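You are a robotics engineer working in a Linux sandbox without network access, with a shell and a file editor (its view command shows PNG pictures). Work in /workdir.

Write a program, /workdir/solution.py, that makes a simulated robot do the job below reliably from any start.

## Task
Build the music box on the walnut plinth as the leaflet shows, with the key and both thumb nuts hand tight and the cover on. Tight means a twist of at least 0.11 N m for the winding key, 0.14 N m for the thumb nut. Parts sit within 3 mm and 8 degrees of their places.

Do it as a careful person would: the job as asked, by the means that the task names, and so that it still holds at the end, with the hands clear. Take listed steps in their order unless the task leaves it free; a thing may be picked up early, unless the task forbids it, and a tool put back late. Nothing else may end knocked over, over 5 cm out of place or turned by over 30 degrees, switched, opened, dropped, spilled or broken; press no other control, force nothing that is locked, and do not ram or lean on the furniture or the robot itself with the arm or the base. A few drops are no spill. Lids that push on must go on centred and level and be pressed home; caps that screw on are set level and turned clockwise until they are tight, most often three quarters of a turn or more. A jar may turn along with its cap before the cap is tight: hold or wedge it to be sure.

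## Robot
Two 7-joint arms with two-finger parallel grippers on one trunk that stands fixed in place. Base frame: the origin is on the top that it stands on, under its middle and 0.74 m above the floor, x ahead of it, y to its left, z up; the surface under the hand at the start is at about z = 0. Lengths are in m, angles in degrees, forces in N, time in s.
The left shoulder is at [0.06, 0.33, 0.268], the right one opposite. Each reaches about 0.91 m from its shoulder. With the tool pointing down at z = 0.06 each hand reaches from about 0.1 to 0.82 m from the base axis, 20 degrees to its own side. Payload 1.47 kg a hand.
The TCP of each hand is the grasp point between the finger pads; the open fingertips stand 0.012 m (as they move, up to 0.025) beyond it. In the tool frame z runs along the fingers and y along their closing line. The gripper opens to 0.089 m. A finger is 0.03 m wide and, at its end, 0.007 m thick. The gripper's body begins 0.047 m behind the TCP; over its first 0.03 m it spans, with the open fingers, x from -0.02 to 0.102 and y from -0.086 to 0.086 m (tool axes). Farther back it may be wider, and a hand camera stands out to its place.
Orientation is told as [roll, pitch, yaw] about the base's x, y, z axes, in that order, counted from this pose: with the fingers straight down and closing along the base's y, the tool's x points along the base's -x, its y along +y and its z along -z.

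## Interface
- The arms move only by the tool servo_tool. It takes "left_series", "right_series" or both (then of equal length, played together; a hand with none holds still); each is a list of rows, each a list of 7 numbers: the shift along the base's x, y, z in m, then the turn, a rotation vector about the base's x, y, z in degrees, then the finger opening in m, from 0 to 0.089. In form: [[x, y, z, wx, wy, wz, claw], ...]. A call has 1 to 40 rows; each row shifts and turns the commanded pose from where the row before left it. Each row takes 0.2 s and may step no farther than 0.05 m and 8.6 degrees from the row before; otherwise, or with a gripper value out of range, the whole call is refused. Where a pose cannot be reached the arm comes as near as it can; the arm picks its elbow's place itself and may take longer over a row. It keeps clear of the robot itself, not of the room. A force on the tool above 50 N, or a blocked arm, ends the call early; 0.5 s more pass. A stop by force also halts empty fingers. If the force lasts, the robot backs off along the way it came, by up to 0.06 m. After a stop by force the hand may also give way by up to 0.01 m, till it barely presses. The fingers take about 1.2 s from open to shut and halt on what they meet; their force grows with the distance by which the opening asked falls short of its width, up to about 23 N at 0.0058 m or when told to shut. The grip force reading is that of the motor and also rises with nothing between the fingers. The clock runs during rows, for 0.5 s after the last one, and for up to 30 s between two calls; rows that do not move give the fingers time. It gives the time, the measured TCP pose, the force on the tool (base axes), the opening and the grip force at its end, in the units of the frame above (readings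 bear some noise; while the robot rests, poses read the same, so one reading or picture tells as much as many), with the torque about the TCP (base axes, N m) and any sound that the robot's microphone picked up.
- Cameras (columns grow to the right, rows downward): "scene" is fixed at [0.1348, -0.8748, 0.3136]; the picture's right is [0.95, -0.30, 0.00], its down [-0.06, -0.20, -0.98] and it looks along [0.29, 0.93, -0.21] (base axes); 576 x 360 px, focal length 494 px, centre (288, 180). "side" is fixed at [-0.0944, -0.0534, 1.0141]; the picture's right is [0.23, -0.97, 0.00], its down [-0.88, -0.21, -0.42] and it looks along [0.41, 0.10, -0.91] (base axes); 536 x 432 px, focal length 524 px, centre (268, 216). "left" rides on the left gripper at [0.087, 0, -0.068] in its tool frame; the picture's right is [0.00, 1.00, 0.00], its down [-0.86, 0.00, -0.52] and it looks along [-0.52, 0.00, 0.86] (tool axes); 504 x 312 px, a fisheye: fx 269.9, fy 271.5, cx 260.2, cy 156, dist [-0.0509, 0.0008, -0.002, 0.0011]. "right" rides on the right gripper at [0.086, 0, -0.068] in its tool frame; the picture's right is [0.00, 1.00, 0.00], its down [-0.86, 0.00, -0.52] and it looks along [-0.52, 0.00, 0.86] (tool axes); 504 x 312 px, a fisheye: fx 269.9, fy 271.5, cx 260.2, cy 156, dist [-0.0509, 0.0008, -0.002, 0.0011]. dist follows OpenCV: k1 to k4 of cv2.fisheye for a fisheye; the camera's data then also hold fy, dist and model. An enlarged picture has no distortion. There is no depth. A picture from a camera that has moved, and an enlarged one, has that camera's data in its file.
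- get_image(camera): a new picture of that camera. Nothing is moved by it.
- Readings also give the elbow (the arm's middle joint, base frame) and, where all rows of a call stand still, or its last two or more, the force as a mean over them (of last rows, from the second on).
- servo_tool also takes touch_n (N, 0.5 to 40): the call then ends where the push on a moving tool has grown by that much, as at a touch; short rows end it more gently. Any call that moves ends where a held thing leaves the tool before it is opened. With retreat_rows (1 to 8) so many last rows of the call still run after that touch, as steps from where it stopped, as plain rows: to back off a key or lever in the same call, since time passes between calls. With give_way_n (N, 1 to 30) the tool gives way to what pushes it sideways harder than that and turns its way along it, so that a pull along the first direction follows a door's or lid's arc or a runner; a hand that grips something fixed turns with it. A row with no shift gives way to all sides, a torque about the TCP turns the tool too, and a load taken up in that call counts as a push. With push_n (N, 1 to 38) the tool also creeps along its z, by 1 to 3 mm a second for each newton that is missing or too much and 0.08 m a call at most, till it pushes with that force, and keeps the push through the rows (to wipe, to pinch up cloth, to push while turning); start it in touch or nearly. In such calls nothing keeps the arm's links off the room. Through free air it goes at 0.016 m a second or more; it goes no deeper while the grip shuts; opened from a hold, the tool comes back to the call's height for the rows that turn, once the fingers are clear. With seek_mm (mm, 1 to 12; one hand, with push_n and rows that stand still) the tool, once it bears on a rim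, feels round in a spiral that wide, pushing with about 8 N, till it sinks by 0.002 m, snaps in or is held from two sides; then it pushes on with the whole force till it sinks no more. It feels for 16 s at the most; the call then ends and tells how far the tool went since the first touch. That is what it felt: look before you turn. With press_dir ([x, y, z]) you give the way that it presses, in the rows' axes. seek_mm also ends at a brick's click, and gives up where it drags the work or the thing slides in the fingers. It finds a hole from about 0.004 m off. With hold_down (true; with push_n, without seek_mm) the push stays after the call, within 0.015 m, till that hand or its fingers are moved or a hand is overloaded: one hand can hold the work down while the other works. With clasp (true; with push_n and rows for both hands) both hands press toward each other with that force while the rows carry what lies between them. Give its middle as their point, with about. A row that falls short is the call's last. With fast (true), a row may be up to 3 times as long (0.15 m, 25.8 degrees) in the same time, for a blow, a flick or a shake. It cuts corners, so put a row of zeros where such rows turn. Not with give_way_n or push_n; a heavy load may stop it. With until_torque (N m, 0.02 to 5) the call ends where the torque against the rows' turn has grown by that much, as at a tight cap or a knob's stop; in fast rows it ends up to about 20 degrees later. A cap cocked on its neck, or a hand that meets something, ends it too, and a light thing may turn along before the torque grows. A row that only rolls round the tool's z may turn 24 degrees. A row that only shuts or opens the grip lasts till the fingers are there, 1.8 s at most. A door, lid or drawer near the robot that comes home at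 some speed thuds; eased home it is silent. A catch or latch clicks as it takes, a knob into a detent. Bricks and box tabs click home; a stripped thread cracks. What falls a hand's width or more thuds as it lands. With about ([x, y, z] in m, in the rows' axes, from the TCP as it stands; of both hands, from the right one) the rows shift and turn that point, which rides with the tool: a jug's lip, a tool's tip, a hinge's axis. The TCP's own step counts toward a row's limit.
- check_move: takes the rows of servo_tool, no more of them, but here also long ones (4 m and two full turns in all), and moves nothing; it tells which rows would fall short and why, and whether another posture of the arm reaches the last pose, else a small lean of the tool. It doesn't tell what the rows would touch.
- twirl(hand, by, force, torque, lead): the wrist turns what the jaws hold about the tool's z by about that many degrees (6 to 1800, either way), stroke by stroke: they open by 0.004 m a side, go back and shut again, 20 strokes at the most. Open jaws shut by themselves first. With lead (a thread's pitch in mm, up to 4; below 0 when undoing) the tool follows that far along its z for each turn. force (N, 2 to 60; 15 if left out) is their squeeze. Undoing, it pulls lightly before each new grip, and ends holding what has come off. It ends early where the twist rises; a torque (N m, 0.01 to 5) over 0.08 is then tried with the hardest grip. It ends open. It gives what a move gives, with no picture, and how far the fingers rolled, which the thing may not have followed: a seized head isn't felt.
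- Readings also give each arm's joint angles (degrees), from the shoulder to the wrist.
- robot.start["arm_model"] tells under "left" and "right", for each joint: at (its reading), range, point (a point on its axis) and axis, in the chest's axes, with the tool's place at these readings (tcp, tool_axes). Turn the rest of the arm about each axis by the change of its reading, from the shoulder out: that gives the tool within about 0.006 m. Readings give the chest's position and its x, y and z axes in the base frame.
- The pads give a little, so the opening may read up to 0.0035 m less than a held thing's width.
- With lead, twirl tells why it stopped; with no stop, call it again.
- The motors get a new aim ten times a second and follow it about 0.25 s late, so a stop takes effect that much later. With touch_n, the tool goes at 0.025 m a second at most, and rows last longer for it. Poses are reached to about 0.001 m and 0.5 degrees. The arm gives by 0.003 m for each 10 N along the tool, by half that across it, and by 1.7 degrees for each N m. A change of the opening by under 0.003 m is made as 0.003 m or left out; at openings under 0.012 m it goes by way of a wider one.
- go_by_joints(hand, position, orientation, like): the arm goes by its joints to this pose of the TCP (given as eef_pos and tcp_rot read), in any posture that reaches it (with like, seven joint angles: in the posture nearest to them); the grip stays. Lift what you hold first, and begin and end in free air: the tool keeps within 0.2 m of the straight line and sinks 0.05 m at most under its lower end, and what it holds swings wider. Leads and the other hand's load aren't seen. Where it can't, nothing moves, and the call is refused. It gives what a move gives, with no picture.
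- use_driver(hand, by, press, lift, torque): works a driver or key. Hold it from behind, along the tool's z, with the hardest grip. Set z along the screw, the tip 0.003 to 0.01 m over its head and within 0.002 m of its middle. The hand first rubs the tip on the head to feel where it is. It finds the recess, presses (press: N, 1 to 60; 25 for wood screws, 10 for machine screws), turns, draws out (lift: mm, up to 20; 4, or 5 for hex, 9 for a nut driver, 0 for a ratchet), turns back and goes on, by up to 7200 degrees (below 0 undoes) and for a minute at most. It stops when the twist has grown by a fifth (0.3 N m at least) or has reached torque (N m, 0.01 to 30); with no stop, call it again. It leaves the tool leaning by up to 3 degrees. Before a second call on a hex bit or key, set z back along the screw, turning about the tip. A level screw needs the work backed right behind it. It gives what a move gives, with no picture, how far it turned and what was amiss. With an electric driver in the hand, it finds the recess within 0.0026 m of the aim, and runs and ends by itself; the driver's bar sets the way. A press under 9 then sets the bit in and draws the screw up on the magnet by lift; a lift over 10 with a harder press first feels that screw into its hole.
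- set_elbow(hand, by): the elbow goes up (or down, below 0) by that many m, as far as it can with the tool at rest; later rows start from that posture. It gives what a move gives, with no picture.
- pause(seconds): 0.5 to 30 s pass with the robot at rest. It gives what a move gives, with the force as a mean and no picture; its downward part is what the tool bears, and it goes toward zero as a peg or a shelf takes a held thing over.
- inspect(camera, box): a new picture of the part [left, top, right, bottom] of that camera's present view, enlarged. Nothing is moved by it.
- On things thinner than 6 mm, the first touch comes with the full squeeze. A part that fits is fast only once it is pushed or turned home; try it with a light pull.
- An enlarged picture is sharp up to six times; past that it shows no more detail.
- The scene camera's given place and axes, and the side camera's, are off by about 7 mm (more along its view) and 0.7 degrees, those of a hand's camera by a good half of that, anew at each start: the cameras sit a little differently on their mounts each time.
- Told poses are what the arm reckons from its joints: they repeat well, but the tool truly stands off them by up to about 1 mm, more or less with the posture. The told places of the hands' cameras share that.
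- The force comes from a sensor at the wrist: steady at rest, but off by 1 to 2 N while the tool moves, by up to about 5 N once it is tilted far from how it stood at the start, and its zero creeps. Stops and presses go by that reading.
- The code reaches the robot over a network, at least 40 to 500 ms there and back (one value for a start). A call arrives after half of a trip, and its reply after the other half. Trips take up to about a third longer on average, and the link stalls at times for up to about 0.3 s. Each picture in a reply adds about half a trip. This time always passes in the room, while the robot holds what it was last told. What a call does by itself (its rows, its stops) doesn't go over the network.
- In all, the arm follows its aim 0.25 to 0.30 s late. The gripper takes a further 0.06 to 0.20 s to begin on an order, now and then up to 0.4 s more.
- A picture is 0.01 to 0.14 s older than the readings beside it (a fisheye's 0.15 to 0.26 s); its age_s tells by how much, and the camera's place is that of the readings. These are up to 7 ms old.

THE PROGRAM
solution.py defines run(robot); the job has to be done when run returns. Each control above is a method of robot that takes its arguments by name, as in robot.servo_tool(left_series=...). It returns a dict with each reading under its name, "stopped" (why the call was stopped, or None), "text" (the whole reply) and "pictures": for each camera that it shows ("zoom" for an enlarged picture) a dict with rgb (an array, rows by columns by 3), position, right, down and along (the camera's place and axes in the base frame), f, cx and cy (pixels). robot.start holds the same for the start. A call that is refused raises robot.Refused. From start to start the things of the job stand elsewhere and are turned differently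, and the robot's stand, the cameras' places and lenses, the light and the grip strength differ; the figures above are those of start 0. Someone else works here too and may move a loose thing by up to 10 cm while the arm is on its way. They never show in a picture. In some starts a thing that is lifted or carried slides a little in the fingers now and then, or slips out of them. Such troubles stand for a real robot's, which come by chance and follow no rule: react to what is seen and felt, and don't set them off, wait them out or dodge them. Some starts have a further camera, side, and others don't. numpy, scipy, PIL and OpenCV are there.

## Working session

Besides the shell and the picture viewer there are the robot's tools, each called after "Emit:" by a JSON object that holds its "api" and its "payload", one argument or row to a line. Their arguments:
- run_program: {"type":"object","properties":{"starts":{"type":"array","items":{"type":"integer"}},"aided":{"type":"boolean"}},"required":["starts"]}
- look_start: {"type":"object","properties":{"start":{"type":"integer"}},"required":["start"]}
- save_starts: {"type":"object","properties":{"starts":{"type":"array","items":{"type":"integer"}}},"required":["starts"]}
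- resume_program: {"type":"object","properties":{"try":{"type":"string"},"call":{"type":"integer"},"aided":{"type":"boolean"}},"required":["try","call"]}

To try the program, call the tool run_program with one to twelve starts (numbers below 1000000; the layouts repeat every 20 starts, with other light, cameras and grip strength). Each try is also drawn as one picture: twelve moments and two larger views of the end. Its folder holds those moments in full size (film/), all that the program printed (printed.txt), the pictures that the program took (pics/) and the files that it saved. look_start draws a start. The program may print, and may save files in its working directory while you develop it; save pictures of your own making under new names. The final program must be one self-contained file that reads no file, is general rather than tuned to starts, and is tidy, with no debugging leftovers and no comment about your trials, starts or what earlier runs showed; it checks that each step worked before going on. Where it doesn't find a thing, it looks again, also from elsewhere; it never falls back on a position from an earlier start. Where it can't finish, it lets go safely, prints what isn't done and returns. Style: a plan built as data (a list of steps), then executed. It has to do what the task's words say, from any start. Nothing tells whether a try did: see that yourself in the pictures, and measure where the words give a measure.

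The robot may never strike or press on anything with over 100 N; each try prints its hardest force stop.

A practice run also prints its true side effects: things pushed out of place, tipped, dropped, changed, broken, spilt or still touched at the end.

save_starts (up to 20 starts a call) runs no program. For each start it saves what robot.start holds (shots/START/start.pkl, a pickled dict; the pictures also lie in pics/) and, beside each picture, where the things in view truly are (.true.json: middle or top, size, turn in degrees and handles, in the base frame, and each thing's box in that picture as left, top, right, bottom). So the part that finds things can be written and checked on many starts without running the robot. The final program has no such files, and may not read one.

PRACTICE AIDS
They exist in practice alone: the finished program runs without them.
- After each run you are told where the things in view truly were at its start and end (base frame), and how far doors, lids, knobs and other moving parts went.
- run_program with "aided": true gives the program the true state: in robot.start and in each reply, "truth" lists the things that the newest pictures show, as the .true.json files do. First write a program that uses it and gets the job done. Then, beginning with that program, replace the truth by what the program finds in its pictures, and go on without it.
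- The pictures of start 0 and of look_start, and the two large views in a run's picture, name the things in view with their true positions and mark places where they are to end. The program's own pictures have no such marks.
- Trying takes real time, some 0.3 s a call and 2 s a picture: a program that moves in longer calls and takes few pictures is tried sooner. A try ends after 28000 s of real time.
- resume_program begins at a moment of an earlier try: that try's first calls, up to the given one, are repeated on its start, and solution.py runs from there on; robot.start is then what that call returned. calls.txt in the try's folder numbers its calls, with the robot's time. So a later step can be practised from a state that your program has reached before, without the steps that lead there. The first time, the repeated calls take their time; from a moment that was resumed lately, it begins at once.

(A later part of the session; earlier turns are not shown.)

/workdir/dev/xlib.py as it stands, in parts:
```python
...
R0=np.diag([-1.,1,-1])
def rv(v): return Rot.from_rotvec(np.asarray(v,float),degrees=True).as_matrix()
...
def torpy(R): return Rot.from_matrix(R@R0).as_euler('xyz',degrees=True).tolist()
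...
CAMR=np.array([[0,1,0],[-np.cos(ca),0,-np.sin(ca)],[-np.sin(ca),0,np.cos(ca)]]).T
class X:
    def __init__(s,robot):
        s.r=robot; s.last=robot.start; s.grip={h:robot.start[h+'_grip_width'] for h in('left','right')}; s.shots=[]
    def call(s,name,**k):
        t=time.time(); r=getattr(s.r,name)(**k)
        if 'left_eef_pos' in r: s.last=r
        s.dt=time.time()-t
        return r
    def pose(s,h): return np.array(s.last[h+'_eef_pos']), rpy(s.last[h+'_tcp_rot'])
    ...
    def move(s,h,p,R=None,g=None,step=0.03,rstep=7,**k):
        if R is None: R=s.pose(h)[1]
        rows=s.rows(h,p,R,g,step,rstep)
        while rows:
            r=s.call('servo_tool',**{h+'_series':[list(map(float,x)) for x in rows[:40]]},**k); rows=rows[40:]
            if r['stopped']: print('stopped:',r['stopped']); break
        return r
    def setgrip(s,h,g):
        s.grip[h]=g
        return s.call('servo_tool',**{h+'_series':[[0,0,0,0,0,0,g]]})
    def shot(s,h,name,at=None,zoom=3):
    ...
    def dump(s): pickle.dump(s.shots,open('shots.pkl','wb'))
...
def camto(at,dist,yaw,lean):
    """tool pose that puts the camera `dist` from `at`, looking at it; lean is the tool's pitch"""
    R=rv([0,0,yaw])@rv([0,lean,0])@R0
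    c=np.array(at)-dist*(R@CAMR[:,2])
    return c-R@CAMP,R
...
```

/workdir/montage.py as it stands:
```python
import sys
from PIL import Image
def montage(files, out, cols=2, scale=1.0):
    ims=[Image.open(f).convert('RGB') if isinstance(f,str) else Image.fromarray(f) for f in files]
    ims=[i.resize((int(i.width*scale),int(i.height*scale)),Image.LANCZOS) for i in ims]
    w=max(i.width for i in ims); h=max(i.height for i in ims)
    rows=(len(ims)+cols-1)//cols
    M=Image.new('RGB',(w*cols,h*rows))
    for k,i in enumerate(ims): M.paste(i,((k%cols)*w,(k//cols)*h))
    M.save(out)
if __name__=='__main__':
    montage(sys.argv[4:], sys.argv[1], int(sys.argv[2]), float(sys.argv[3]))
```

View /tmp/m1.png

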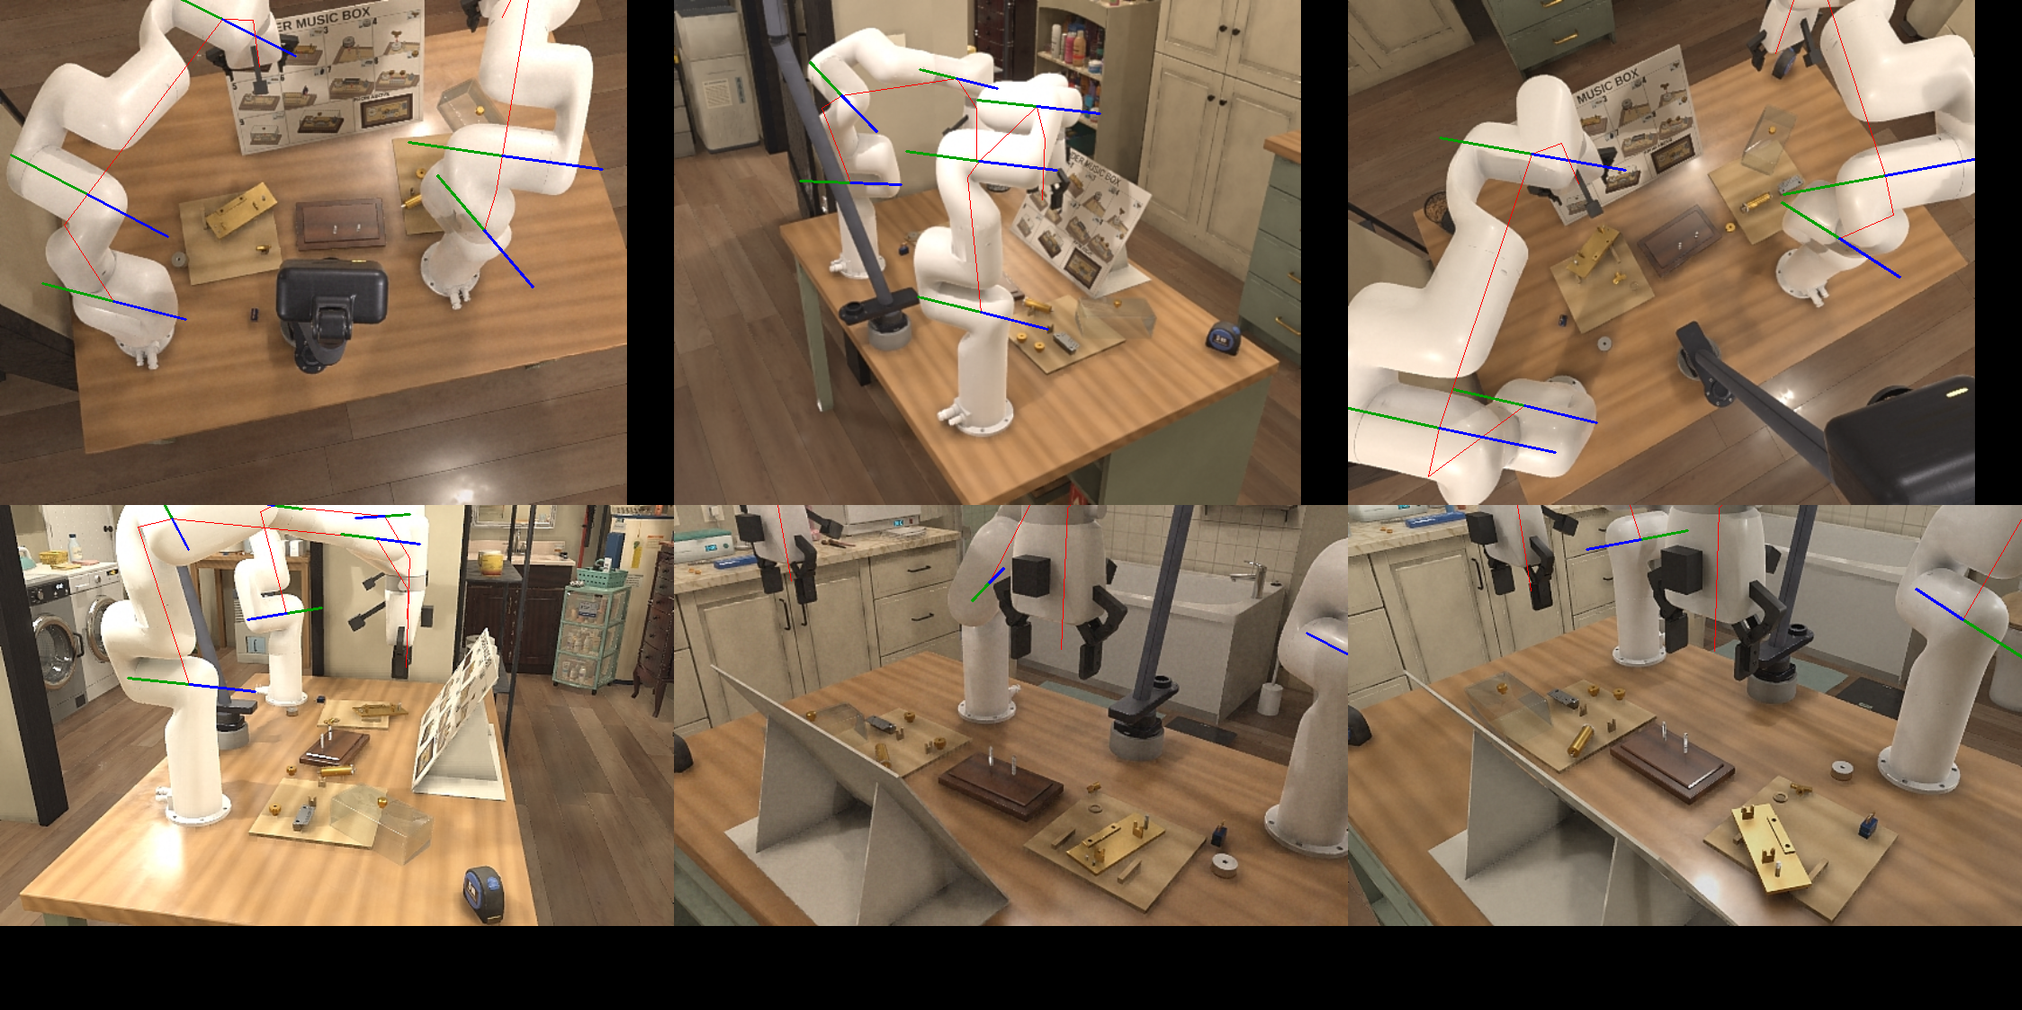

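```bash
mkdir -p /workdir/src; cd /workdir; cat > src/a_base.py <<'E'
import itertools
import numpy as np
import cv2
from scipy import ndimage
from scipy.spatial.transform import Rotation

MM = 0.001
X, Y, Z = np.eye(3)


class Trouble(Exception):
    """A step did not work out."""


# ---------------------------------------------------------------------------
# Poses: 4 x 4 matrices, lengths in m, angles in degrees
# ---------------------------------------------------------------------------

def pose(rotation=None, position=(0, 0, 0)):
    T = np.eye(4)
    if rotation is not None:
        T[:3, :3] = rotation
    T[:3, 3] = position
    return T


def shift(v):
    return pose(None, v)


def turn(rotvec, about=(0, 0, 0)):
    R = Rotation.from_rotvec(np.asarray(rotvec, float), degrees=True).as_matrix()
    return pose(R, about - R @ about)


def inverse(T):
    return pose(T[:3, :3].T, -T[:3, :3].T @ T[:3, 3])


def apply(T, points):
    return np.asarray(points) @ T[:3, :3].T + T[:3, 3]


def unit(v):
    return v / np.maximum(np.linalg.norm(v, axis=-1, keepdims=True), 1e-12)


def turn_between(A, B):
    """Rotation vector, in the base's axes, that takes the axes of A to those of B."""
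    return Rotation.from_matrix(B[:3, :3] @ A[:3, :3].T).as_rotvec(degrees=True)


def angle(u, v):
    return float(np.degrees(np.arccos(np.clip(unit(u) @ unit(v), -1, 1))))


def align(u, v, about=(0, 0, 0)):
    """The smallest turn that takes direction u to direction v."""
    axis = np.cross(u, v)
    if np.linalg.norm(axis) < 1e-9:
        axis = np.cross(u, (0.6, 0.8, 0.1))
    return turn(unit(axis) * angle(u, v), about)


DOWN = pose(np.diag([-1.0, 1.0, -1.0]))
E
cat > src/d_arm.py <<'E'


# ---------------------------------------------------------------------------
# Arm kinematics
# ---------------------------------------------------------------------------

# Rows of balls round the links of the upright left arm: link, from, to (from the shoulder), radius.
LINK_BALLS = [
    (0, (0, 0, -0.2), (0, 0, 0), 0.055),
    (1, (0, -0.08, 0), (0, -0.08, 0.12), 0.048),
    (1, (0, -0.03, 0.13), (0, 0, 0.19), 0.048),
    (2, (0.02, 0, 0.24), (0.0525, 0, 0.293), 0.052),
    (3, (0.0525, 0.085, 0.293), (-0.025, 0.085, 0.42), 0.046),
    (3, (-0.025, 0.03, 0.44), (-0.025, 0, 0.53), 0.046),
    (4, (-0.025, 0.05, 0.56), (-0.025, 0.06, 0.6355), 0.042),
    (5, (-0.025, 0, 0.6355), (-0.101, 0, 0.62), 0.046),
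    (5, (-0.101, 0, 0.67), (-0.101, 0, 0.72), 0.044),
]
# Balls round the gripper, in the tool frame: middle and radius.
GRIPPER_BALLS = [
    ((0, 0.02, -0.085), 0.042), ((0, -0.02, -0.085), 0.042), ((0, 0, -0.125), 0.048),
    ((-0.045, 0, -0.1), 0.03), ((0.087, 0, -0.072), 0.021), ((0.062, 0, -0.105), 0.018),
    ((0, 0.066, -0.055), 0.022), ((0, -0.066, -0.055), 0.022),
    ((0, 0.05, -0.01), 0.024), ((0, -0.05, -0.01), 0.024), ((0, 0, 0.005), 0.022),
]


class Chain:
    """One arm's joints as screw axes of its upright posture; works on many postures at once."""

    def __init__(self, model, chest, side):
        self.limits = np.array(model['range'], float)
        self.axes = unit(np.array(model['axis'], float)) @ chest[:3, :3].T
        self.points = apply(chest, model['point'])
        tool = chest @ pose(Rotation.from_matrix(np.array(model['tool_axes']).T).as_matrix(), model['tcp'])
        upright = self.links(-np.array([model['at']], float))[0]
        self.axes = np.einsum('kij,kj->ki', upright[:, :3, :3], self.axes)
        self.points = np.array([apply(T, p) for T, p in zip(upright, self.points)])
        self.tool = upright[6] @ tool
        self.shoulder = self.points[1]
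        balls = [(link, self.shoulder + np.multiply(p, (1, side, 1)), r) for link, a, b, r in LINK_BALLS
                 for p in np.linspace(a, b, 1 + int(np.ceil(np.linalg.norm(np.subtract(a, b)) / 0.05)))]
        balls += [(6, apply(self.tool, p), r) for p, r in GRIPPER_BALLS]
        self.ball_link, self.ball_middle, self.ball_radius = (np.array(c) for c in zip(*balls))

    def links(self, Q):
        steps = np.tile(np.eye(4), (len(Q), 7, 1, 1))
        turns = (np.radians(Q)[..., None] * self.axes).reshape(-1, 3)
        steps[..., :3, :3] = Rotation.from_rotvec(turns).as_matrix().reshape(-1, 7, 3, 3)
        steps[..., :3, 3] = self.points - np.einsum('nkij,kj->nki', steps[..., :3, :3], self.points)
        for k in range(1, 7):
            steps[:, k] = steps[:, k - 1] @ steps[:, k]
        return steps

    def tools(self, Q):
        return self.links(Q)[:, 6] @ self.tool

    def balls(self, Q):
        L = self.links(Q)[:, self.ball_link]
        return np.einsum('nbij,bj->nbi', L[..., :3, :3], self.ball_middle) + L[..., :3, 3]

    def solve(self, target, Q, swivel=None, rounds=40):
        """Postures near Q that reach the target; swivel is the rise of the elbow's axis."""
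        Q = np.array(Q, float)
        for _ in range(rounds):
            L = self.links(Q)
            T = L[:, 6] @ self.tool
            axes = np.einsum('nkij,kj->nki', L[..., :3, :3], self.axes)
            points = np.einsum('nkij,kj->nki', L[..., :3, :3], self.points) + L[..., :3, 3]
            J, error = np.zeros((len(Q), 7, 7)), np.zeros((len(Q), 7))
            J[..., :3] = np.cross(axes, T[:, None, :3, 3] - points)
            J[..., 3:6] = 0.3 * axes
            error[:, :3] = target[..., :3, 3] - T[:, :3, 3]
            error[:, 3:6] = 0.3 * Rotation.from_matrix(target[..., :3, :3] @ T[:, :3, :3].swapaxes(1, 2)).as_rotvec()
            miss = np.linalg.norm(error, axis=1)
            if swivel is not None:
                J[:, :3, 6] = 0.1 * np.cross(axes[:, :3], axes[:, 3:4])[..., 2]
                error[:, 6] = 0.1 * (swivel - axes[:, 3, 2])
            if np.abs(error).max() < 2e-5:
                break
            normal = J @ J.swapaxes(1, 2) + (2e-5 + 0.02 * miss ** 2)[:, None, None] * np.eye(7)
            step = np.degrees(np.linalg.solve(normal, J @ error[..., None])[..., 0])
            Q += step / np.maximum(1, np.abs(step).max(1, keepdims=True) / 30)
        Q[:, 6] = (Q[:, 6] + 180) % 360 - 180
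        return Q, (miss < 5e-4) & (self.slack(Q).min(1) > 1)

    def slack(self, Q):
        return np.minimum(Q - self.limits[:, 0], self.limits[:, 1] - Q)

    def postures(self, target):
        """A spread of postures, elbow in to elbow out, that reach the target."""
        wrist = target[:3, 3] - 0.2 * target[:3, 2] - self.shoulder
        heading = np.degrees(np.arctan2(wrist[1], wrist[0])) * self.axes[0, 2]
        swivel, swing, bend = (c.ravel() for c in np.meshgrid(np.linspace(-0.6, 0.6, 13), (-45, 0, 45), (-25, 25)))
        Q = np.array([(heading + s, b, -s, 130, 0, 50, 0) for s, b in zip(swing, bend)])
        roll = Rotation.from_matrix(target[:3, :3] @ self.tools(Q)[:, :3, :3].swapaxes(1, 2)).as_rotvec(degrees=True)
        Q[:, 6] = -roll[:, 2] * self.axes[6, 2]
        Q, good = self.solve(target, Q, swivel)
        return Q[good]
E
cat > dev/xj.py <<'E'
class XJ(X_):
    def __init__(s,robot):
        super().__init__(robot)
        st=robot.start; chest=pose(np.array(st['chest axes']).T,st['chest position'])
        s.ch={h:Chain(st['arm_model'][h],chest,sd) for h,sd in(('left',1),('right',-1))}
        s.L=[t for t in st['truth'] if 'leaflet' in t['name']][0]['centre']
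    def clear(s,h,Q,floor=0.035):
        c=s.ch[h]; B=c.balls(Q)[:,5:]; r=c.ball_radius[5:]
        o='right' if h=='left' else 'left'
        OB=s.ch[o].balls(np.array([s.last[o+'_joint angles']]))[0]
        d=(np.linalg.norm(B[:,:,None]-OB,axis=-1)-s.ch[o].ball_radius).min(2)-r
        wall=0.52-B[...,1]-r
        leaf=np.maximum(np.maximum(((s.L[0]-0.1+0.7*B[...,2])-B[...,0])*0.82,B[...,2]-0.27),np.abs(B[...,1]-s.L[1])-0.22)-r
        mast=np.hypot(B[...,0]+0.2*B[...,2]-0.01,B[...,1])-0.06-r
        return np.minimum.reduce([d,wall,leaf,mast,B[...,2]-r-floor+0.02]).min(1)
    def jump(s,h,T):
        c=s.ch[h]; q0=np.array(s.last[h+'_joint angles']); Q=c.postures(T)
        if not len(Q): print('no ik'); return False
        cost=[]
        for q in Q:
            P=np.linspace(q0,q,20); cl=s.clear(h,P)
            cost.append(1e3*(cl[2:].min()<0.005)+np.abs(q-q0)[:6].sum()/100+20*max(0,0.05-cl[-1])+np.maximum(0,20-c.slack(q[None])).sum()/10+abs(q[2])/60+abs(q[4])/60)
        k=np.argmin(cost)
        if cost[k]>1e3: print('no clear path'); return False
        t=s.last['time_s']
        try: r=s.call('go_by_joints',hand=h,position=T[:3,3].tolist(),orientation=torpy(T[:3,:3]),like=Q[k].tolist())
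        except s.r.Refused as e: print('refused',e); return False
        print('jump',h,'dq',np.round(Q[k]-q0),'miss',np.round(r[h+'_joint angles']-Q[k],1),np.round((r[h+'_eef_pos']-T[:3,3])*1e3,1),'t %.1f real %.1f'%(r['time_s']-t,s.dt),r['stopped'],'|',r['text'].split('\n')[-1][:150])
        if r['stopped']: raise SystemExit
        return True
    def view(s,h,name,at,size,dist,yaw,lean):
        p,R=camto(at,dist,yaw,lean)
        up=max(0,0.16-p[2])
        if not len(s.ch[h].postures(pose(R,p))): return False
        if not s.jump(h,pose(R,p+[0,0,up])): print('skip',name,yaw,lean); return False
        if up:
            rows=s.rows(h,p,R)
            if 'every row' not in s.call('check_move',**{h+'_series':[list(map(float,r)) for r in rows]})['text']: return False
            s.move(h,p,R)
        s.call('pause',seconds=0.8)
        s.shot(h,f'{name}_{h[0]}_{yaw}_{lean}',at,min(12,504/(270*size/dist)))
        s.after=(h,p+[0,0,up],R) if up else None
        return True
    def rise(s):
        if s.after: s.move(*s.after)
E
sed -i 's/^class X:/class X_:/' dev/xlib.py
cat > dev/e2.py <<'E'
def run(robot):
    x=XJ(robot)
    try: main(x,robot)
    finally: x.dump()
def main(x,robot):
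    T={}
    for t in robot.start['truth']: T.setdefault(t['name'],np.array(t['centre']))
    T.update({'fan governor':np.array([0.163,0.196,0.017]),'spring barrel':np.array([0.301,0.199,0.016]),'winding key':np.array([0.39,0.093,0.005])})
    x.jump('right',pose(R0,[0.35,-0.45,0.3]))
    h='left'
    for yaw,lean in ((0,-35),(0,0),(90,-30),(90,10),(180,0),(180,-25),(270,-25)):
        if x.view(h,'bed',T['bedplate'],0.17,0.19,yaw,lean):
            x.shot(h,f'bedA_{yaw}_{lean}',T['bedplate']+[0,0.045,0],5)
            x.shot(h,f'bedB_{yaw}_{lean}',T['bedplate']+[0,-0.05,0],5); x.rise()
    for n,k in (('barrel','spring barrel'),('key','winding key'),('gov','fan governor')):
        for yaw,lean in ((0,25),(0,-35),(45,-35),(90,-35),(135,-10),(180,-30),(240,-30)):
            if x.view(h,n,T[k],0.06,0.17,yaw,lean): x.rise()
    # the right gripper, seen by the left camera
    x.jump('left',pose(R0,[0.35,0.3,0.3]))
    for k,(yaw,g) in enumerate(((0,0.089),(0,0.022),(-90,0.089),(-90,0.022),(-90,0.0),(-180,0.03))):
        x.jump('right',pose(rv([0,0,yaw])@R0,[0.3,-0.12,0.2])); x.setgrip('right',g)
        if k==0: x.view('left','grip',np.array([0.3,-0.12,0.25]),0.3,0.3,-90,-50)
        p=x.shot('left',f'gripper{k}',[0.3,-0.12,0.26],2); p['other']=x.pose('right'); p['otherwidth']=x.last['right_grip_width']
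        p=x.shot('left',f'fingers{k}',[0.3,-0.12,0.21],4.5); p['other']=x.pose('right'); p['otherwidth']=x.last['right_grip_width']
    x.setgrip('right',0.089)
    x.jump('left',pose(R0,[0.35,0.35,0.3]))
    h='right'
    for yaw,lean in ((0,25),(0,-10),(-90,0),(-180,10),(-270,0)):
        if x.view(h,'plinth',T['walnut plinth']-[0,0,0.005],0.23,0.24,yaw,lean): x.shot(h,f'wide_{h[0]}_{yaw}_{lean}',T['walnut plinth'],1.7); x.rise()
    for n,at,size,dist in (('cyl',T['pinned cylinder'],0.11,0.19),('comb',T['steel comb'],0.09,0.19),('nut',np.array([0.264,-0.329,0.017]),0.05,0.18),('cover',T['clear cover'],0.22,0.24)):
        for yaw,lean in ((0,25),(0,0),(0,-30),(-90,-25),(-180,15),(-270,-25)):
            if x.view(h,n,at,size,dist,yaw,lean): x.rise()
E
cat src/a_base.py src/d_arm.py dev/xlib.py dev/xj.py dev/e2.py > solution.py
python3 - <<'E'
import pickle,time
exec(open('solution.py').read())
st=pickle.load(open('shots/15/start.pkl','rb')); chest=pose(np.array(st['chest axes']).T,st['chest position'])
np.set_printoptions(precision=3,suppress=True,linewidth=150)
for h,sd in(('left',1),('right',-1)):
    c=Chain(st['arm_model'][h],chest,sd)
    print(c.tools(np.array([st[h+'_joint angles']]))[0],st[h+'_eef_pos'])
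    for yaw in (0,90,180,-90):
        t=time.time(); Q=c.postures(pose(rv([0,0,yaw])@R0,[0.3,0.1*sd,0.15])); print(len(Q),time.time()-t, Q[len(Q)//2])
c=Chain(st['arm_model']['left'],chest,1)
B=c.balls(np.array([[64.9, -40.6, -42.5, 155.7, -38.4, 53.7, 48.4]]))[0]; k=np.argmax(B[:,1]+c.ball_radius); print(B[k],c.ball_radius[k])
E
```

```text
[[-1.     0.002 -0.001  0.456]
 [ 0.002  1.     0.     0.221]
 [ 0.001  0.    -1.     0.286]
 [ 0.     0.     0.     1.   ]] [0.4566, 0.2218, 0.2865]
78 0.009781837463378906 [  43.751  -20.676    0.007  151.226   -0.003   49.444 -136.232]
78 0.010142087936401367 [ 43.747 -20.671   0.007 151.222  -0.003  49.443 -46.235]
78 0.009859800338745117 [ 43.743 -20.676   0.007 151.225  -0.003  49.444  43.761]
78 0.009087562561035156 [ 43.747 -20.68    0.007 151.229  -0.003  49.445 133.764]
[[-1.    -0.002  0.001  0.363]
 [-0.002  1.    -0.001 -0.145]
 [-0.001 -0.001 -1.     0.318]
 [ 0.     0.     0.     1.   ]] [0.3634, -0.1447, 0.3182]
78 0.009185075759887695 [  43.77   -20.602    0.003  151.163    0.004   49.435 -136.236]
78 0.008899927139282227 [ 43.793 -20.611   0.003 151.17    0.003  49.436 133.787]
78 0.00877237319946289 [ 43.787 -20.64    0.003 151.194   0.003  49.441  43.78 ]
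78 0.009565353393554688 [ 43.764 -20.631   0.003 151.187   0.004  49.44  -46.243]
[0.062 0.557 0.478] 0.046
```

Emit:
{"api": "run_program", "payload": {
  "starts": [15],
  "aided": true
}}

```text
start 15: the program ran to its end; ended at 454 s after 310 calls; force stops 0; side effects: none; picture: runs/007_start15/film.png
truly, at the start (base frame, m): walnut plinth middle [0.3, -0.02, 0.03], turned -90.0 degrees; bedplate middle [0.373, 0.22, 0.032], turned -90.0 degrees; spring barrel middle [0.301, 0.199, 0.016], turned -13.0 degrees; pinned cylinder middle [0.322, -0.24, 0.024], turned -87.0 degrees; fan governor middle [0.163, 0.196, 0.017], turned -13.0 degrees; steel comb middle [0.329, -0.343, 0.021], turned -87.0 degrees; clear cover middle [0.409, -0.28, 0.047], turned -87.0 degrees; winding key middle [0.39, 0.093, 0.005], turned -15.0 degrees; thumb nut middle [0.353, -0.147, 0.009], turned 67.0 degrees; thumb nut middle [0.264, -0.329, 0.017], turned -87.0 degrees; movement board middle [0.325, 0.22, 0.009], turned -90.0 degrees; music box leaflet middle [0.59, 0.0, 0.133], turned -88.0 degrees; cover board middle [0.347, -0.284, 0.016], turned -87.0 degrees; pen pot middle [0.65, 0.48, 0.049], turned -70.0 degrees
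truly, at the end (base frame, m): walnut plinth middle [0.3, -0.02, 0.03], turned -90.0 degrees; bedplate middle [0.373, 0.22, 0.032], turned -90.0 degrees; spring barrel middle [0.301, 0.199, 0.016], turned -13.0 degrees; pinned cylinder middle [0.322, -0.24, 0.024], turned -87.0 degrees; fan governor middle [0.163, 0.196, 0.017], turned -13.0 degrees; steel comb middle [0.329, -0.343, 0.021], turned -87.0 degrees; clear cover middle [0.409, -0.28, 0.047], turned -87.0 degrees; winding key middle [0.39, 0.093, 0.005], turned -15.0 degrees; thumb nut middle [0.353, -0.147, 0.009], turned 67.0 degrees; thumb nut middle [0.264, -0.329, 0.017], turned -87.0 degrees; cover board middle [0.347, -0.284, 0.016], turned -87.0 degrees; movement board middle [0.325, 0.22, 0.009], turned -90.0 degrees; tape measure middle [0.65, -0.52, 0.033], turned -65.0 degrees; music box leaflet middle [0.611, 0.0, 0.133], turned -91.0 degrees
chest axes: [[1.0, -0.0001, 0.0], [0.0001, 1.0, 0.0], [0.0, 0.0, 1.0]]
jump right dq [-13.  24.  39.  -6.   8.  -1. 103.] miss [ 0.8  0.1 -0.7 -0.  -0.3  0.2  0.2] [ 0.  -0.2  0. ] t 3.2 real 1.9 None | chest axes: [[1.0, 0.0, 0.0], [0.0, 1.0, 0.0], [0.0, 0.0, 1.0]]
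jump right dq [-29. -31.   0.  21.  26. -18.  47.] miss [ 0.1 -0.  -0.4  0.1 -0.2 -0.1  0.3] [ 0.2 -0.4 -0.2] t 2.2 real 1.3 None | chest axes: [[1.0, -0.0001, 0.0], [0.0001, 1.0, 0.0], [0.0, 0.0, 1.0]]
jump right dq [-26.  34.   0. -23.  23.  19.  52.] miss [ 0.3  0.3 -0.3 -0.1 -0.2  0.1  0.3] [ 0.1 -0.3  0.1] t 2.2 real 1.3 None | chest axes: [[1.0, 0.0, 0.0], [0.0, 1.0, 0.0], [0.0, 0.0, 1.0]]
jump right dq [-32. -12.  57.  -7.  -0.  18. 107.] miss [-0.2 -0.5  0.3  0.1  0.3  0.1 -0.5] [-0.   0.1  0.2] t 3.3 real 2.1 None | chest axes: [[1.0, 0.0, 0.0], [0.0, 1.0, 0.0], [0.0, 0.0, 1.0]]
jump right dq [ 28. -31. -24.  24.   8.  -7.  -2.] miss [ 0.4 -0.1 -0.   0.2 -0.2 -0.2  0.2] [-0.1  0.2  0. ] t 1.8 real 1.2 None | chest axes: [[1.0, -0.0001, 0.0], [0.0001, 1.0, 0.0], [0.0, 0.0, 1.0]]
jump right dq [  30.   17.    5.   -6.  -26.   -6. -224.] miss [-0.6 -0.4  0.9  0.1  0.5 -0.  -0.4] [0.1 0.1 0. ] t 5.6 real 3.6 None | chest axes: [[1.0, 0.0, 0.0], [0.0, 1.0, 0.0], [0.0, 0.0, 1.0]]
jump right dq [ -1.   0. -66.   0.  -2.  -0. 136.] miss [ 0.5 -0.1 -0.7 -0.1 -0.5  0.   0.1] [ 0.1 -0.3 -0.3] t 3.8 real 2.6 None | chest axes: [[1.0, 0.0, 0.0], [0.0, 1.0, 0.0], [0.0, 0.0, 1.0]]
jump right dq [ 112.   19.  -62.  -49.  -20.   19. -221.] miss [-0.6 -2.2  1.6  0.1 -1.9  0.7  1.9] [-0.4 -0.2  0.1] t 5.5 real 3.8 None | chest axes: [[1.0, 0.0, 0.0], [0.0, 1.0, 0.0], [0.0, 0.0, 1.0]]
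jump right dq [-66.  -1.  60.  34.   2. -28.  -3.] miss [-0.4  0.   0.2  0.   0.3  0.  -0.3] [-0.  -0.5  0.1] t 3.2 real 1.9 None | chest axes: [[1.0, -0.0001, 0.0], [0.0001, 1.0, 0.0], [0.0, 0.0, 1.0]]
no clear path
skip cover 0 -30
jump right dq [-11.  31.  33. -18.  -3.   7. 110.] miss [ 4.8 -0.2 -4.8  0.2 -0.2 -0.2  0.1] [ 0.2 -0.1  0. ] t 4.0 real 2.5 None | chest axes: [[1.0, 0.0001, 0.0], [-0.0001, 1.0, 0.0], [0.0, 0.0, 1.0]]
jump right dq [-30. -29.   5.  26.  19. -28.  57.] miss [-0.2 -0.1 -0.   0.1  0.2 -0.2 -0.3] [ 0.1 -0.7  0.3] t 2.3 real 1.6 None | chest axes: [[1.0, -0.0001, 0.0], [0.0001, 1.0, 0.0], [0.0, 0.0, 1.0]]
jump right dq [-29.  20.  -0. -15.  30.  22.  43.] miss [-0.1  0.2 -0.  -0.1  0.   0.1 -0. ] [-0.2 -0.4 -0.1] t 2.8 real 1.6 None | chest axes: [[1.0, 0.0, 0.0], [0.0, 1.0, 0.0], [0.0, 0.0, 1.0]]
```

```bash
cd /workdir; ls runs/$(ls runs | tail -1) | tr '\n' ' '; head -30 runs/$(ls runs | tail -1)/printed.txt
```

```text
barrel_l_0_25.png barrel_l_135_-10.png barrel_l_180_-30.png barrel_l_240_-30.png barrel_l_45_-35.png barrel_l_90_-35.png bedA_0_0.png bedA_180_-25.png bedA_180_0.png bedA_270_-25.png bedA_90_-30.png bedA_90_10.png bedB_0_0.png bedB_180_-25.png bedB_180_0.png bedB_270_-25.png bedB_90_-30.png bedB_90_10.png bed_l_0_0.png bed_l_180_-25.png bed_l_180_0.png bed_l_270_-25.png bed_l_90_-30.png bed_l_90_10.png calls.txt comb_r_-180_15.png comb_r_-270_-25.png comb_r_-90_-25.png comb_r_0_0.png comb_r_0_25.png cover_r_-180_15.png cover_r_-270_-25.png cover_r_-90_-25.png cover_r_0_0.png cover_r_0_25.png cyl_r_-180_15.png cyl_r_-270_-25.png cyl_r_-90_-25.png cyl_r_0_0.png cyl_r_0_25.png film film.png fingers0.png fingers1.png fingers2.png fingers3.png fingers4.png fingers5.png gov_l_0_25.png gov_l_135_-10.png gov_l_180_-30.png gov_l_240_-30.png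 gov_l_90_-35.png gripper0.png gripper1.png gripper2.png gripper3.png gripper4.png gripper5.png key_l_0_-35.png key_l_0_25.png key_l_135_-10.png key_l_180_-30.png key_l_240_-30.png key_l_45_-35.png key_l_90_-35.png nut_r_-270_-25.png nut_r_-90_-25.png nut_r_0_0.png nut_r_0_25.png pics plinth_r_-180_10.png plinth_r_-270_0.png plinth_r_-90_0.png plinth_r_0_-10.png plinth_r_0_25.png printed.txt shots.pkl solution.py wide_r_-180_10.png wide_r_-270_0.png wide_r_-90_0.png wide_r_0_-10.png wide_r_0_25.png jump right dq [-85.  -6.  24.   9.  11.  -2. 296.] miss [-2.8  0.   2.1  0.1  1.2 -0.  -1.4] [ 0.2  0.1 -0.6] t 6.8 real 3.9 None | chest axes: [[1.0, 0.0, 0.0], [0.0, 1.0, 0.0], [0.0, 0.0, 1.0]]
no ik
skip bed 0 -35
jump left dq [ 63.  68. -72.  29.  59.  -9. 316.] miss [-3.1  3.8  2.2 -0.4  3.3  2.6 -2.8] [-0.3 -0.5 -0.4] t 7.4 real 5.0 None | chest axes: [[1.0, 0.0, 0.0], [0.0, 1.0, 0.0], [0.0, 0.0, 1.0]]
jump left dq [  -4.  -12.   24.  -17.  -33.    1. -231.] miss [ 0.4 -2.   0.   0.1 -1.8 -0.3  1.3] [ 0.1 -0.1  0. ] t 5.7 real 3.7 None | chest axes: [[1.0, 0.0, 0.0], [0.0, 1.0, 0.0], [0.0, 0.0, 1.0]]
jump left dq [-118.  -59.   96.   21.    4.  -19.  -19.] miss [ 0.8 -0.1 -0.8  0.1 -0.3 -0.2  0.2] [0.2 0.6 0. ] t 3.5 real 2.2 None | chest axes: [[1.0, 0.0, 0.0], [0.0, 1.0, 0.0], [0.0, 0.0, 1.0]]
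jump left dq [  4.   5.   1.  -5. -12.   2. 103.] miss [-0.1  0.1 -0.  -0.1  0.1  0.1 -0.2] [-0.1  0.2  0. ] t 3.3 real 2.0 None | chest axes: [[1.0, 0.0, 0.0], [0.0, 1.0, 0.0], [0.0, 0.0, 1.0]]
jump left dq [ -5.  27.  -0. -30.   6.  28.  -7.] miss [ 2.9 -0.2 -3.1  0.3  0.4 -0.1 -0.3] [-0.3  0.2  0.2] t 1.8 real 1.1 None | chest axes: [[1.0, -0.0001, 0.0], [0.0001, 1.0, 0.0], [0.0, 0.0, 1.0]]
jump left dq [-20. -30.   3.  35.  24. -23.  56.] miss [ 0.9 -0.1 -0.8  0.2 -0.2 -0.2  0.2] [-0.6  0.  -0.5] t 2.4 real 1.5 None | chest axes: [[1.0, 0.0001, 0.0], [-0.0001, 1.0, 0.0], [0.0, 0.0, 1.0]]
jump left dq [  23.   16.    1.  -18.  -22.   20. -232.] miss [ 1.  -0.2 -0.9  0.2 -0.1 -0.1 -0.1] [-0.3  0.1  0.3] t 5.8 real 3.5 None | chest axes: [[1.0, 0.0, 0.0], [0.0, 1.0, 0.0], [0.0, 0.0, 1.0]]
jump left dq [ 12. -27.  32.  25. -28. -16.  98.] miss [ 0.5  0.3 -0.5 -0.1 -0.4  0.2  0.4] [0.3 0.2 0.2] t 3.1 real 1.7 None | chest axes: [[1.0, 0.0, 0.0], [0.0, 1.0, 0.0], [0.0, 0.0, 1.0]]
jump left dq [ 19.  29. -31. -25.  -1.  19.  37.] miss [-2.8  0.1  2.8 -0.   0.1 -0.1 -0. ] [ 0.  -0.1 -0.1] t 2.0 real 1.2 None | chest axes: [[1.0, -0.0001, 0.0], [0.0001, 1.0, 0.0], [0.0, 0.0, 1.0]]
jump left dq [-17. -17.  -4.  13.  18. -16.  16.] miss [-1.   0.3  0.7 -0.2  0.5  0.2 -0.4] [0.2 0.4 0.6] t 1.7 real 1.1 None | chest axes: [[1.0, 0.0001, 0.0], [-0.0001, 1.0, 0.0], [0.0, 0.0, 1.0]]
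jump left dq [-12.  21.  -1. -19.  11.  18.  27.] miss [ 3.1  0.1 -3.2 -0.  -0.   0.   0.1] [0.1 0.3 0. ] t 1.7 real 1.2 None | chest axes: [[1.0, 0.0, 0.0], [0.0, 1.0, 0.0], [0.0, 0.0, 1.0]]
jump left dq [-20. -20.   3.  21.  19. -12.  31.] miss [-0.3 -0.   0.3  0.   0.2 -0.1  0.1] [ 0.2  0.1 -0.1] t 1.8 real 1.1 None | chest axes: [[1.0, 0.0002, 0.0], [-0.0002, 1.0, 0.0], [0.0, 0.0, 1.0]]
jump left dq [  27.   37.   -0.  -43.  -17.   10. -203.] miss [-2.4  0.2  2.6 -0.1 -0.5 -0.1  0.3] [ 0.6 -0.2 -0.4] t 5.2 real 3.0 None | chest axes: [[1.0, 0.0, 0.0], [0.0, 1.0, 0.0], [0.0, 0.0, 1.0]]
jump left dq [ 11. -41.   9.  53. -58. -52.  64.] miss [ 0.  -0.1  0.  -0.1 -0.1  0.1 -0.1] [-0.2 -0.2  0.2] t 2.5 real 1.7 None | chest axes: [[1.0, 0.0001, 0.0], [-0.0001, 1.0, 0.0], [0.0, 0.0, 1.0]]
jump left dq [ 25.  25. -14. -28.   7.  37.  40.] miss [-1.8  0.1  1.9  0.  -0.1  0.   0.3] [-0.1  0.2  0.3] t 2.0 real 1.2 None | chest axes: [[1.0, -0.0001, 0.0], [0.0001, 1.0, 0.0], [0.0, 0.0, 1.0]]
jump left dq [ -3.  21.  -4. -29.  18.  22.  23.] miss [-0.5  0.1  0.6 -0.2 -0.2  0.1  0.1] [0.3 0.1 0. ] t 1.8 real 1.1 None | chest axes: [[1.0, 0.0, 0.0], [0.0, 1.0, 0.0], [0.0, 0.0, 1.0]]
jump left dq [-14. -16.  -2.  18.  20. -22.  23.] miss [ 4.   0.  -4.1 -0.1  0.4  0.2 -0.3] [-0.2  0.1  0.2] t 1.7 real 1.1 None | chest axes: [[1.0, 0.0001, 0.0], [-0.0001, 1.0, 0.0], [0.0, 0.0, 1.0]]
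jump left dq [ -9.  17.  -2. -21.  14.  22.  29.] miss [ 0.1 -0.3 -0.1  0.4  0.1 -0.3  0. ] [-0.3  0.6 -0.1] t 1.8 real 1.0 None | chest axes: [[1.0, 0.0, 0.0], [0.0, 1.0, 0.0], [0.0, 0.0, 1.0]]
jump left dq [-10. -22.  -0.  31.  21. -24.  34.] miss [ 5.1  0.2 -5.2 -0.   0.2  0.1  0.1] [ 0.5  0.3 -0.1] t 1.9 real 1.1 None | chest axes: [[1.0, 0.0001, 0.0], [-0.0001, 1.0, 0.0], [0.0, 0.0, 1.0]]
jump left dq [  10.  -33.    5.   26.  -21.   17. -212.] miss [ 1.5  0.1 -1.6 -0.1 -0.6 -0.1  0.5] [0.1 0.4 0.7] t 5.2 real 3.2 None | chest axes: [[1.0, 0.0, 0.0], [0.0, 1.0, 0.0], [0.0, 0.0, 1.0]]
no clear path
skip gov 45 -35
jump left dq [ 21.  16.  20. -11. -18.   5. 135.] miss [-0.9 -0.3  0.9  0.   0.3  0.  -0.4] [-0.4  0.   0.6] t 4.0 real 2.7 None | chest axes: [[1.0, 0.0, 0.0], [0.0, 1.0, 0.0], [0.0, 0.0, 1.0]]
jump left dq [-39. -41.  15.  17.  34.  -1.  -4.] miss [ 1.8  0.9 -1.3  0.2 -1.  -0.9  1.4] [ 0.1 -0.1 -0.2] t 2.0 real 1.4 None | chest axes: [[1.0, 0.0001, 0.0], [-0.0001, 1.0, 0.0], [0.0, 0.0, 1.0]]
jump left dq [  1.  30. -22. -10.  -9.   1.  38.] miss [-0.2  0.3 -0.1 -0.1  0.1  0.  -0.1] [ 0.5  0.5 -0.4] t 2.0 real 1.3 None | chest axes: [[1.0, -0.0001, 0.0], [0.0001, 1.0, 0.0], [0.0, 0.0, 1.0]]
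jump left dq [-16. -33. -12.  19.   8.   3.  35.] miss [-0.4 -0.5  0.2  0.2  0.1  0.2 -0.1] [-0.4  0.3 -0.1] t 2.0 real 1.1 None | chest axes: [[1.0, 0.0001, 0.0], [-0.0001, 1.0, 0.0], [0.0, 0.0, 1.0]]
no clear path
```

```bash
cd /workdir/runs/007_start15; python3 - <<'E'
import pickle
last=None
for p in pickle.load(open('shots.pkl','rb')):
    for t in p['truth'] or []:
        if 'leaflet' in t['name']: print(p['name'],t['centre'],t['yaw'],end=' | ')
E
python3 ../../montage.py /tmp/m1.png 6 0.66 barrel_l_0_25.png barrel_l_45_-35.png barrel_l_240_-30.png gov_l_0_25.png gov_l_90_-35.png gov_l_180_-30.png key_l_0_25.png key_l_0_-35.png key_l_45_-35.png key_l_90_-35.png key_l_180_-30.png key_l_240_-30.png cyl_r_0_25.png cyl_r_-90_-25.png cyl_r_-270_-25.png comb_r_0_25.png comb_r_-270_-25.png comb_r_-90_-25.png nut_r_0_25.png nut_r_-90_-25.png cover_r_0_25.png cover_r_-90_-25.png cover_r_0_0.png  cover_r_-180_15.png
```

```text
bed_l_0_0 [0.59, 0.0, 0.133] -88.0 | bedA_0_0 [0.59, 0.0, 0.133] -88.0 | bedB_0_0 [0.59, 0.0, 0.133] -88.0 | bed_l_90_-30 [0.59, 0.0, 0.133] -88.0 | bedA_90_-30 [0.59, 0.0, 0.133] -88.0 | bedB_90_-30 [0.59, 0.0, 0.133] -88.0 | bed_l_90_10 [0.59, 0.0, 0.133] -88.0 | bedA_90_10 [0.59, 0.0, 0.133] -88.0 | bedB_90_10 [0.59, 0.0, 0.133] -88.0 | bed_l_180_0 [0.59, 0.0, 0.133] -88.0 | bedA_180_0 [0.59, 0.0, 0.133] -88.0 | bedB_180_0 [0.59, 0.0, 0.133] -88.0 | bed_l_180_-25 [0.59, 0.0, 0.133] -88.0 | bedA_180_-25 [0.59, 0.0, 0.133] -88.0 | bedB_180_-25 [0.59, 0.0, 0.133] -88.0 | bed_l_270_-25 [0.59, 0.0, 0.133] -88.0 | bedA_270_-25 [0.59, 0.0, 0.133] -88.0 | bedB_270_-25 [0.59, 0.0, 0.133] -88.0 | barrel_l_0_25 [0.59, 0.0, 0.133] -88.0 | barrel_l_45_-35 [0.59, 0.0, 0.133] -88.0 | barrel_l_90_-35 [0.59, 0.0, 0.133] -88.0 | barrel_l_135_-10 [0.59, 0.0, 0.133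] -88.0 | barrel_l_180_-30 [0.59, 0.0, 0.133] -88.0 | barrel_l_240_-30 [0.59, 0.0, 0.133] -88.0 | key_l_0_25 [0.59, 0.0, 0.133] -88.0 | key_l_0_-35 [0.59, 0.0, 0.133] -88.0 | key_l_45_-35 [0.59, 0.0, 0.133] -88.0 | key_l_90_-35 [0.59, 0.0, 0.133] -88.0 | key_l_135_-10 [0.59, 0.0, 0.133] -88.0 | key_l_180_-30 [0.611, 0.0, 0.133] -91.0 | key_l_240_-30 [0.611, 0.0, 0.133] -91.0 | gov_l_180_-30 [0.611, 0.0, 0.133] -91.0 | gripper0 [0.611, 0.0, 0.133] -91.0 | fingers0 [0.611, 0.0, 0.133] -91.0 | gripper1 [0.611, 0.0, 0.133] -91.0 | fingers1 [0.611, 0.0, 0.133] -91.0 | gripper2 [0.611, 0.0, 0.133] -91.0 | fingers2 [0.611, 0.0, 0.133] -91.0 | gripper3 [0.611, 0.0, 0.133] -91.0 | fingers3 [0.611, 0.0, 0.133] -91.0 | gripper4 [0.611, 0.0, 0.133] -91.0 | fingers4 [0.611, 0.0, 0.133] -91.0 | gripper5 [0.611, 0.0, 0.133] -91.0 | fingers5 [0.611, 0.0, 0.133] -91.0 | plinth_r_0_25 [0.611, 0.0, 0.133] -91.0 | wide_r_0_25 [0.611, 0.0, 0.133] -91.0 | plinth_r_0_-10 [0.611, 0.0, 0.133] -91.0 | wide_r_0_-10 [0.611, 0.0, 0.133] -91.0 | plinth_r_-90_0 [0.611, 0.0, 0.133] -91.0 | wide_r_-90_0 [0.611, 0.0, 0.133] -91.0 | plinth_r_-180_10 [0.611, 0.0, 0.133] -91.0 | wide_r_-180_10 [0.611, 0.0, 0.133] -91.0 | plinth_r_-270_0 [0.611, 0.0, 0.133] -91.0 | wide_r_-270_0 [0.611, 0.0, 0.133] -91.0 | cyl_r_0_25 [0.611, 0.0, 0.133] -91.0 | cyl_r_0_0 [0.611, 0.0, 0.133] -91.0 | cyl_r_-90_-25 [0.611, 0.0, 0.133] -91.0 | cyl_r_-180_15 [0.611, 0.0, 0.133] -91.0 | cyl_r_-270_-25 [0.611, 0.0, 0.133] -91.0 | comb_r_0_25 [0.611, 0.0, 0.133] -91.0 | comb_r_0_0 [0.611, 0.0, 0.133] -91.0 | comb_r_-90_-25 [0.611, 0.0, 0.133] -91.0 | comb_r_-180_15 [0.611, 0.0, 0.133] -91.0 | nut_r_-90_-25 [0.611, 0.0, 0.133] -91.0 | cover_r_0_25 [0.611, 0.0, 0.133] -91.0 | cover_r_0_0 [0.611, 0.0, 0.133] -91.0 | cover_r_-90_-25 [0.611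, 0.0, 0.133] -91.0 | cover_r_-180_15 [0.611, 0.0, 0.133] -91.0 | cover_r_-270_-25 [0.611, 0.0, 0.133] -91.0 | 
```

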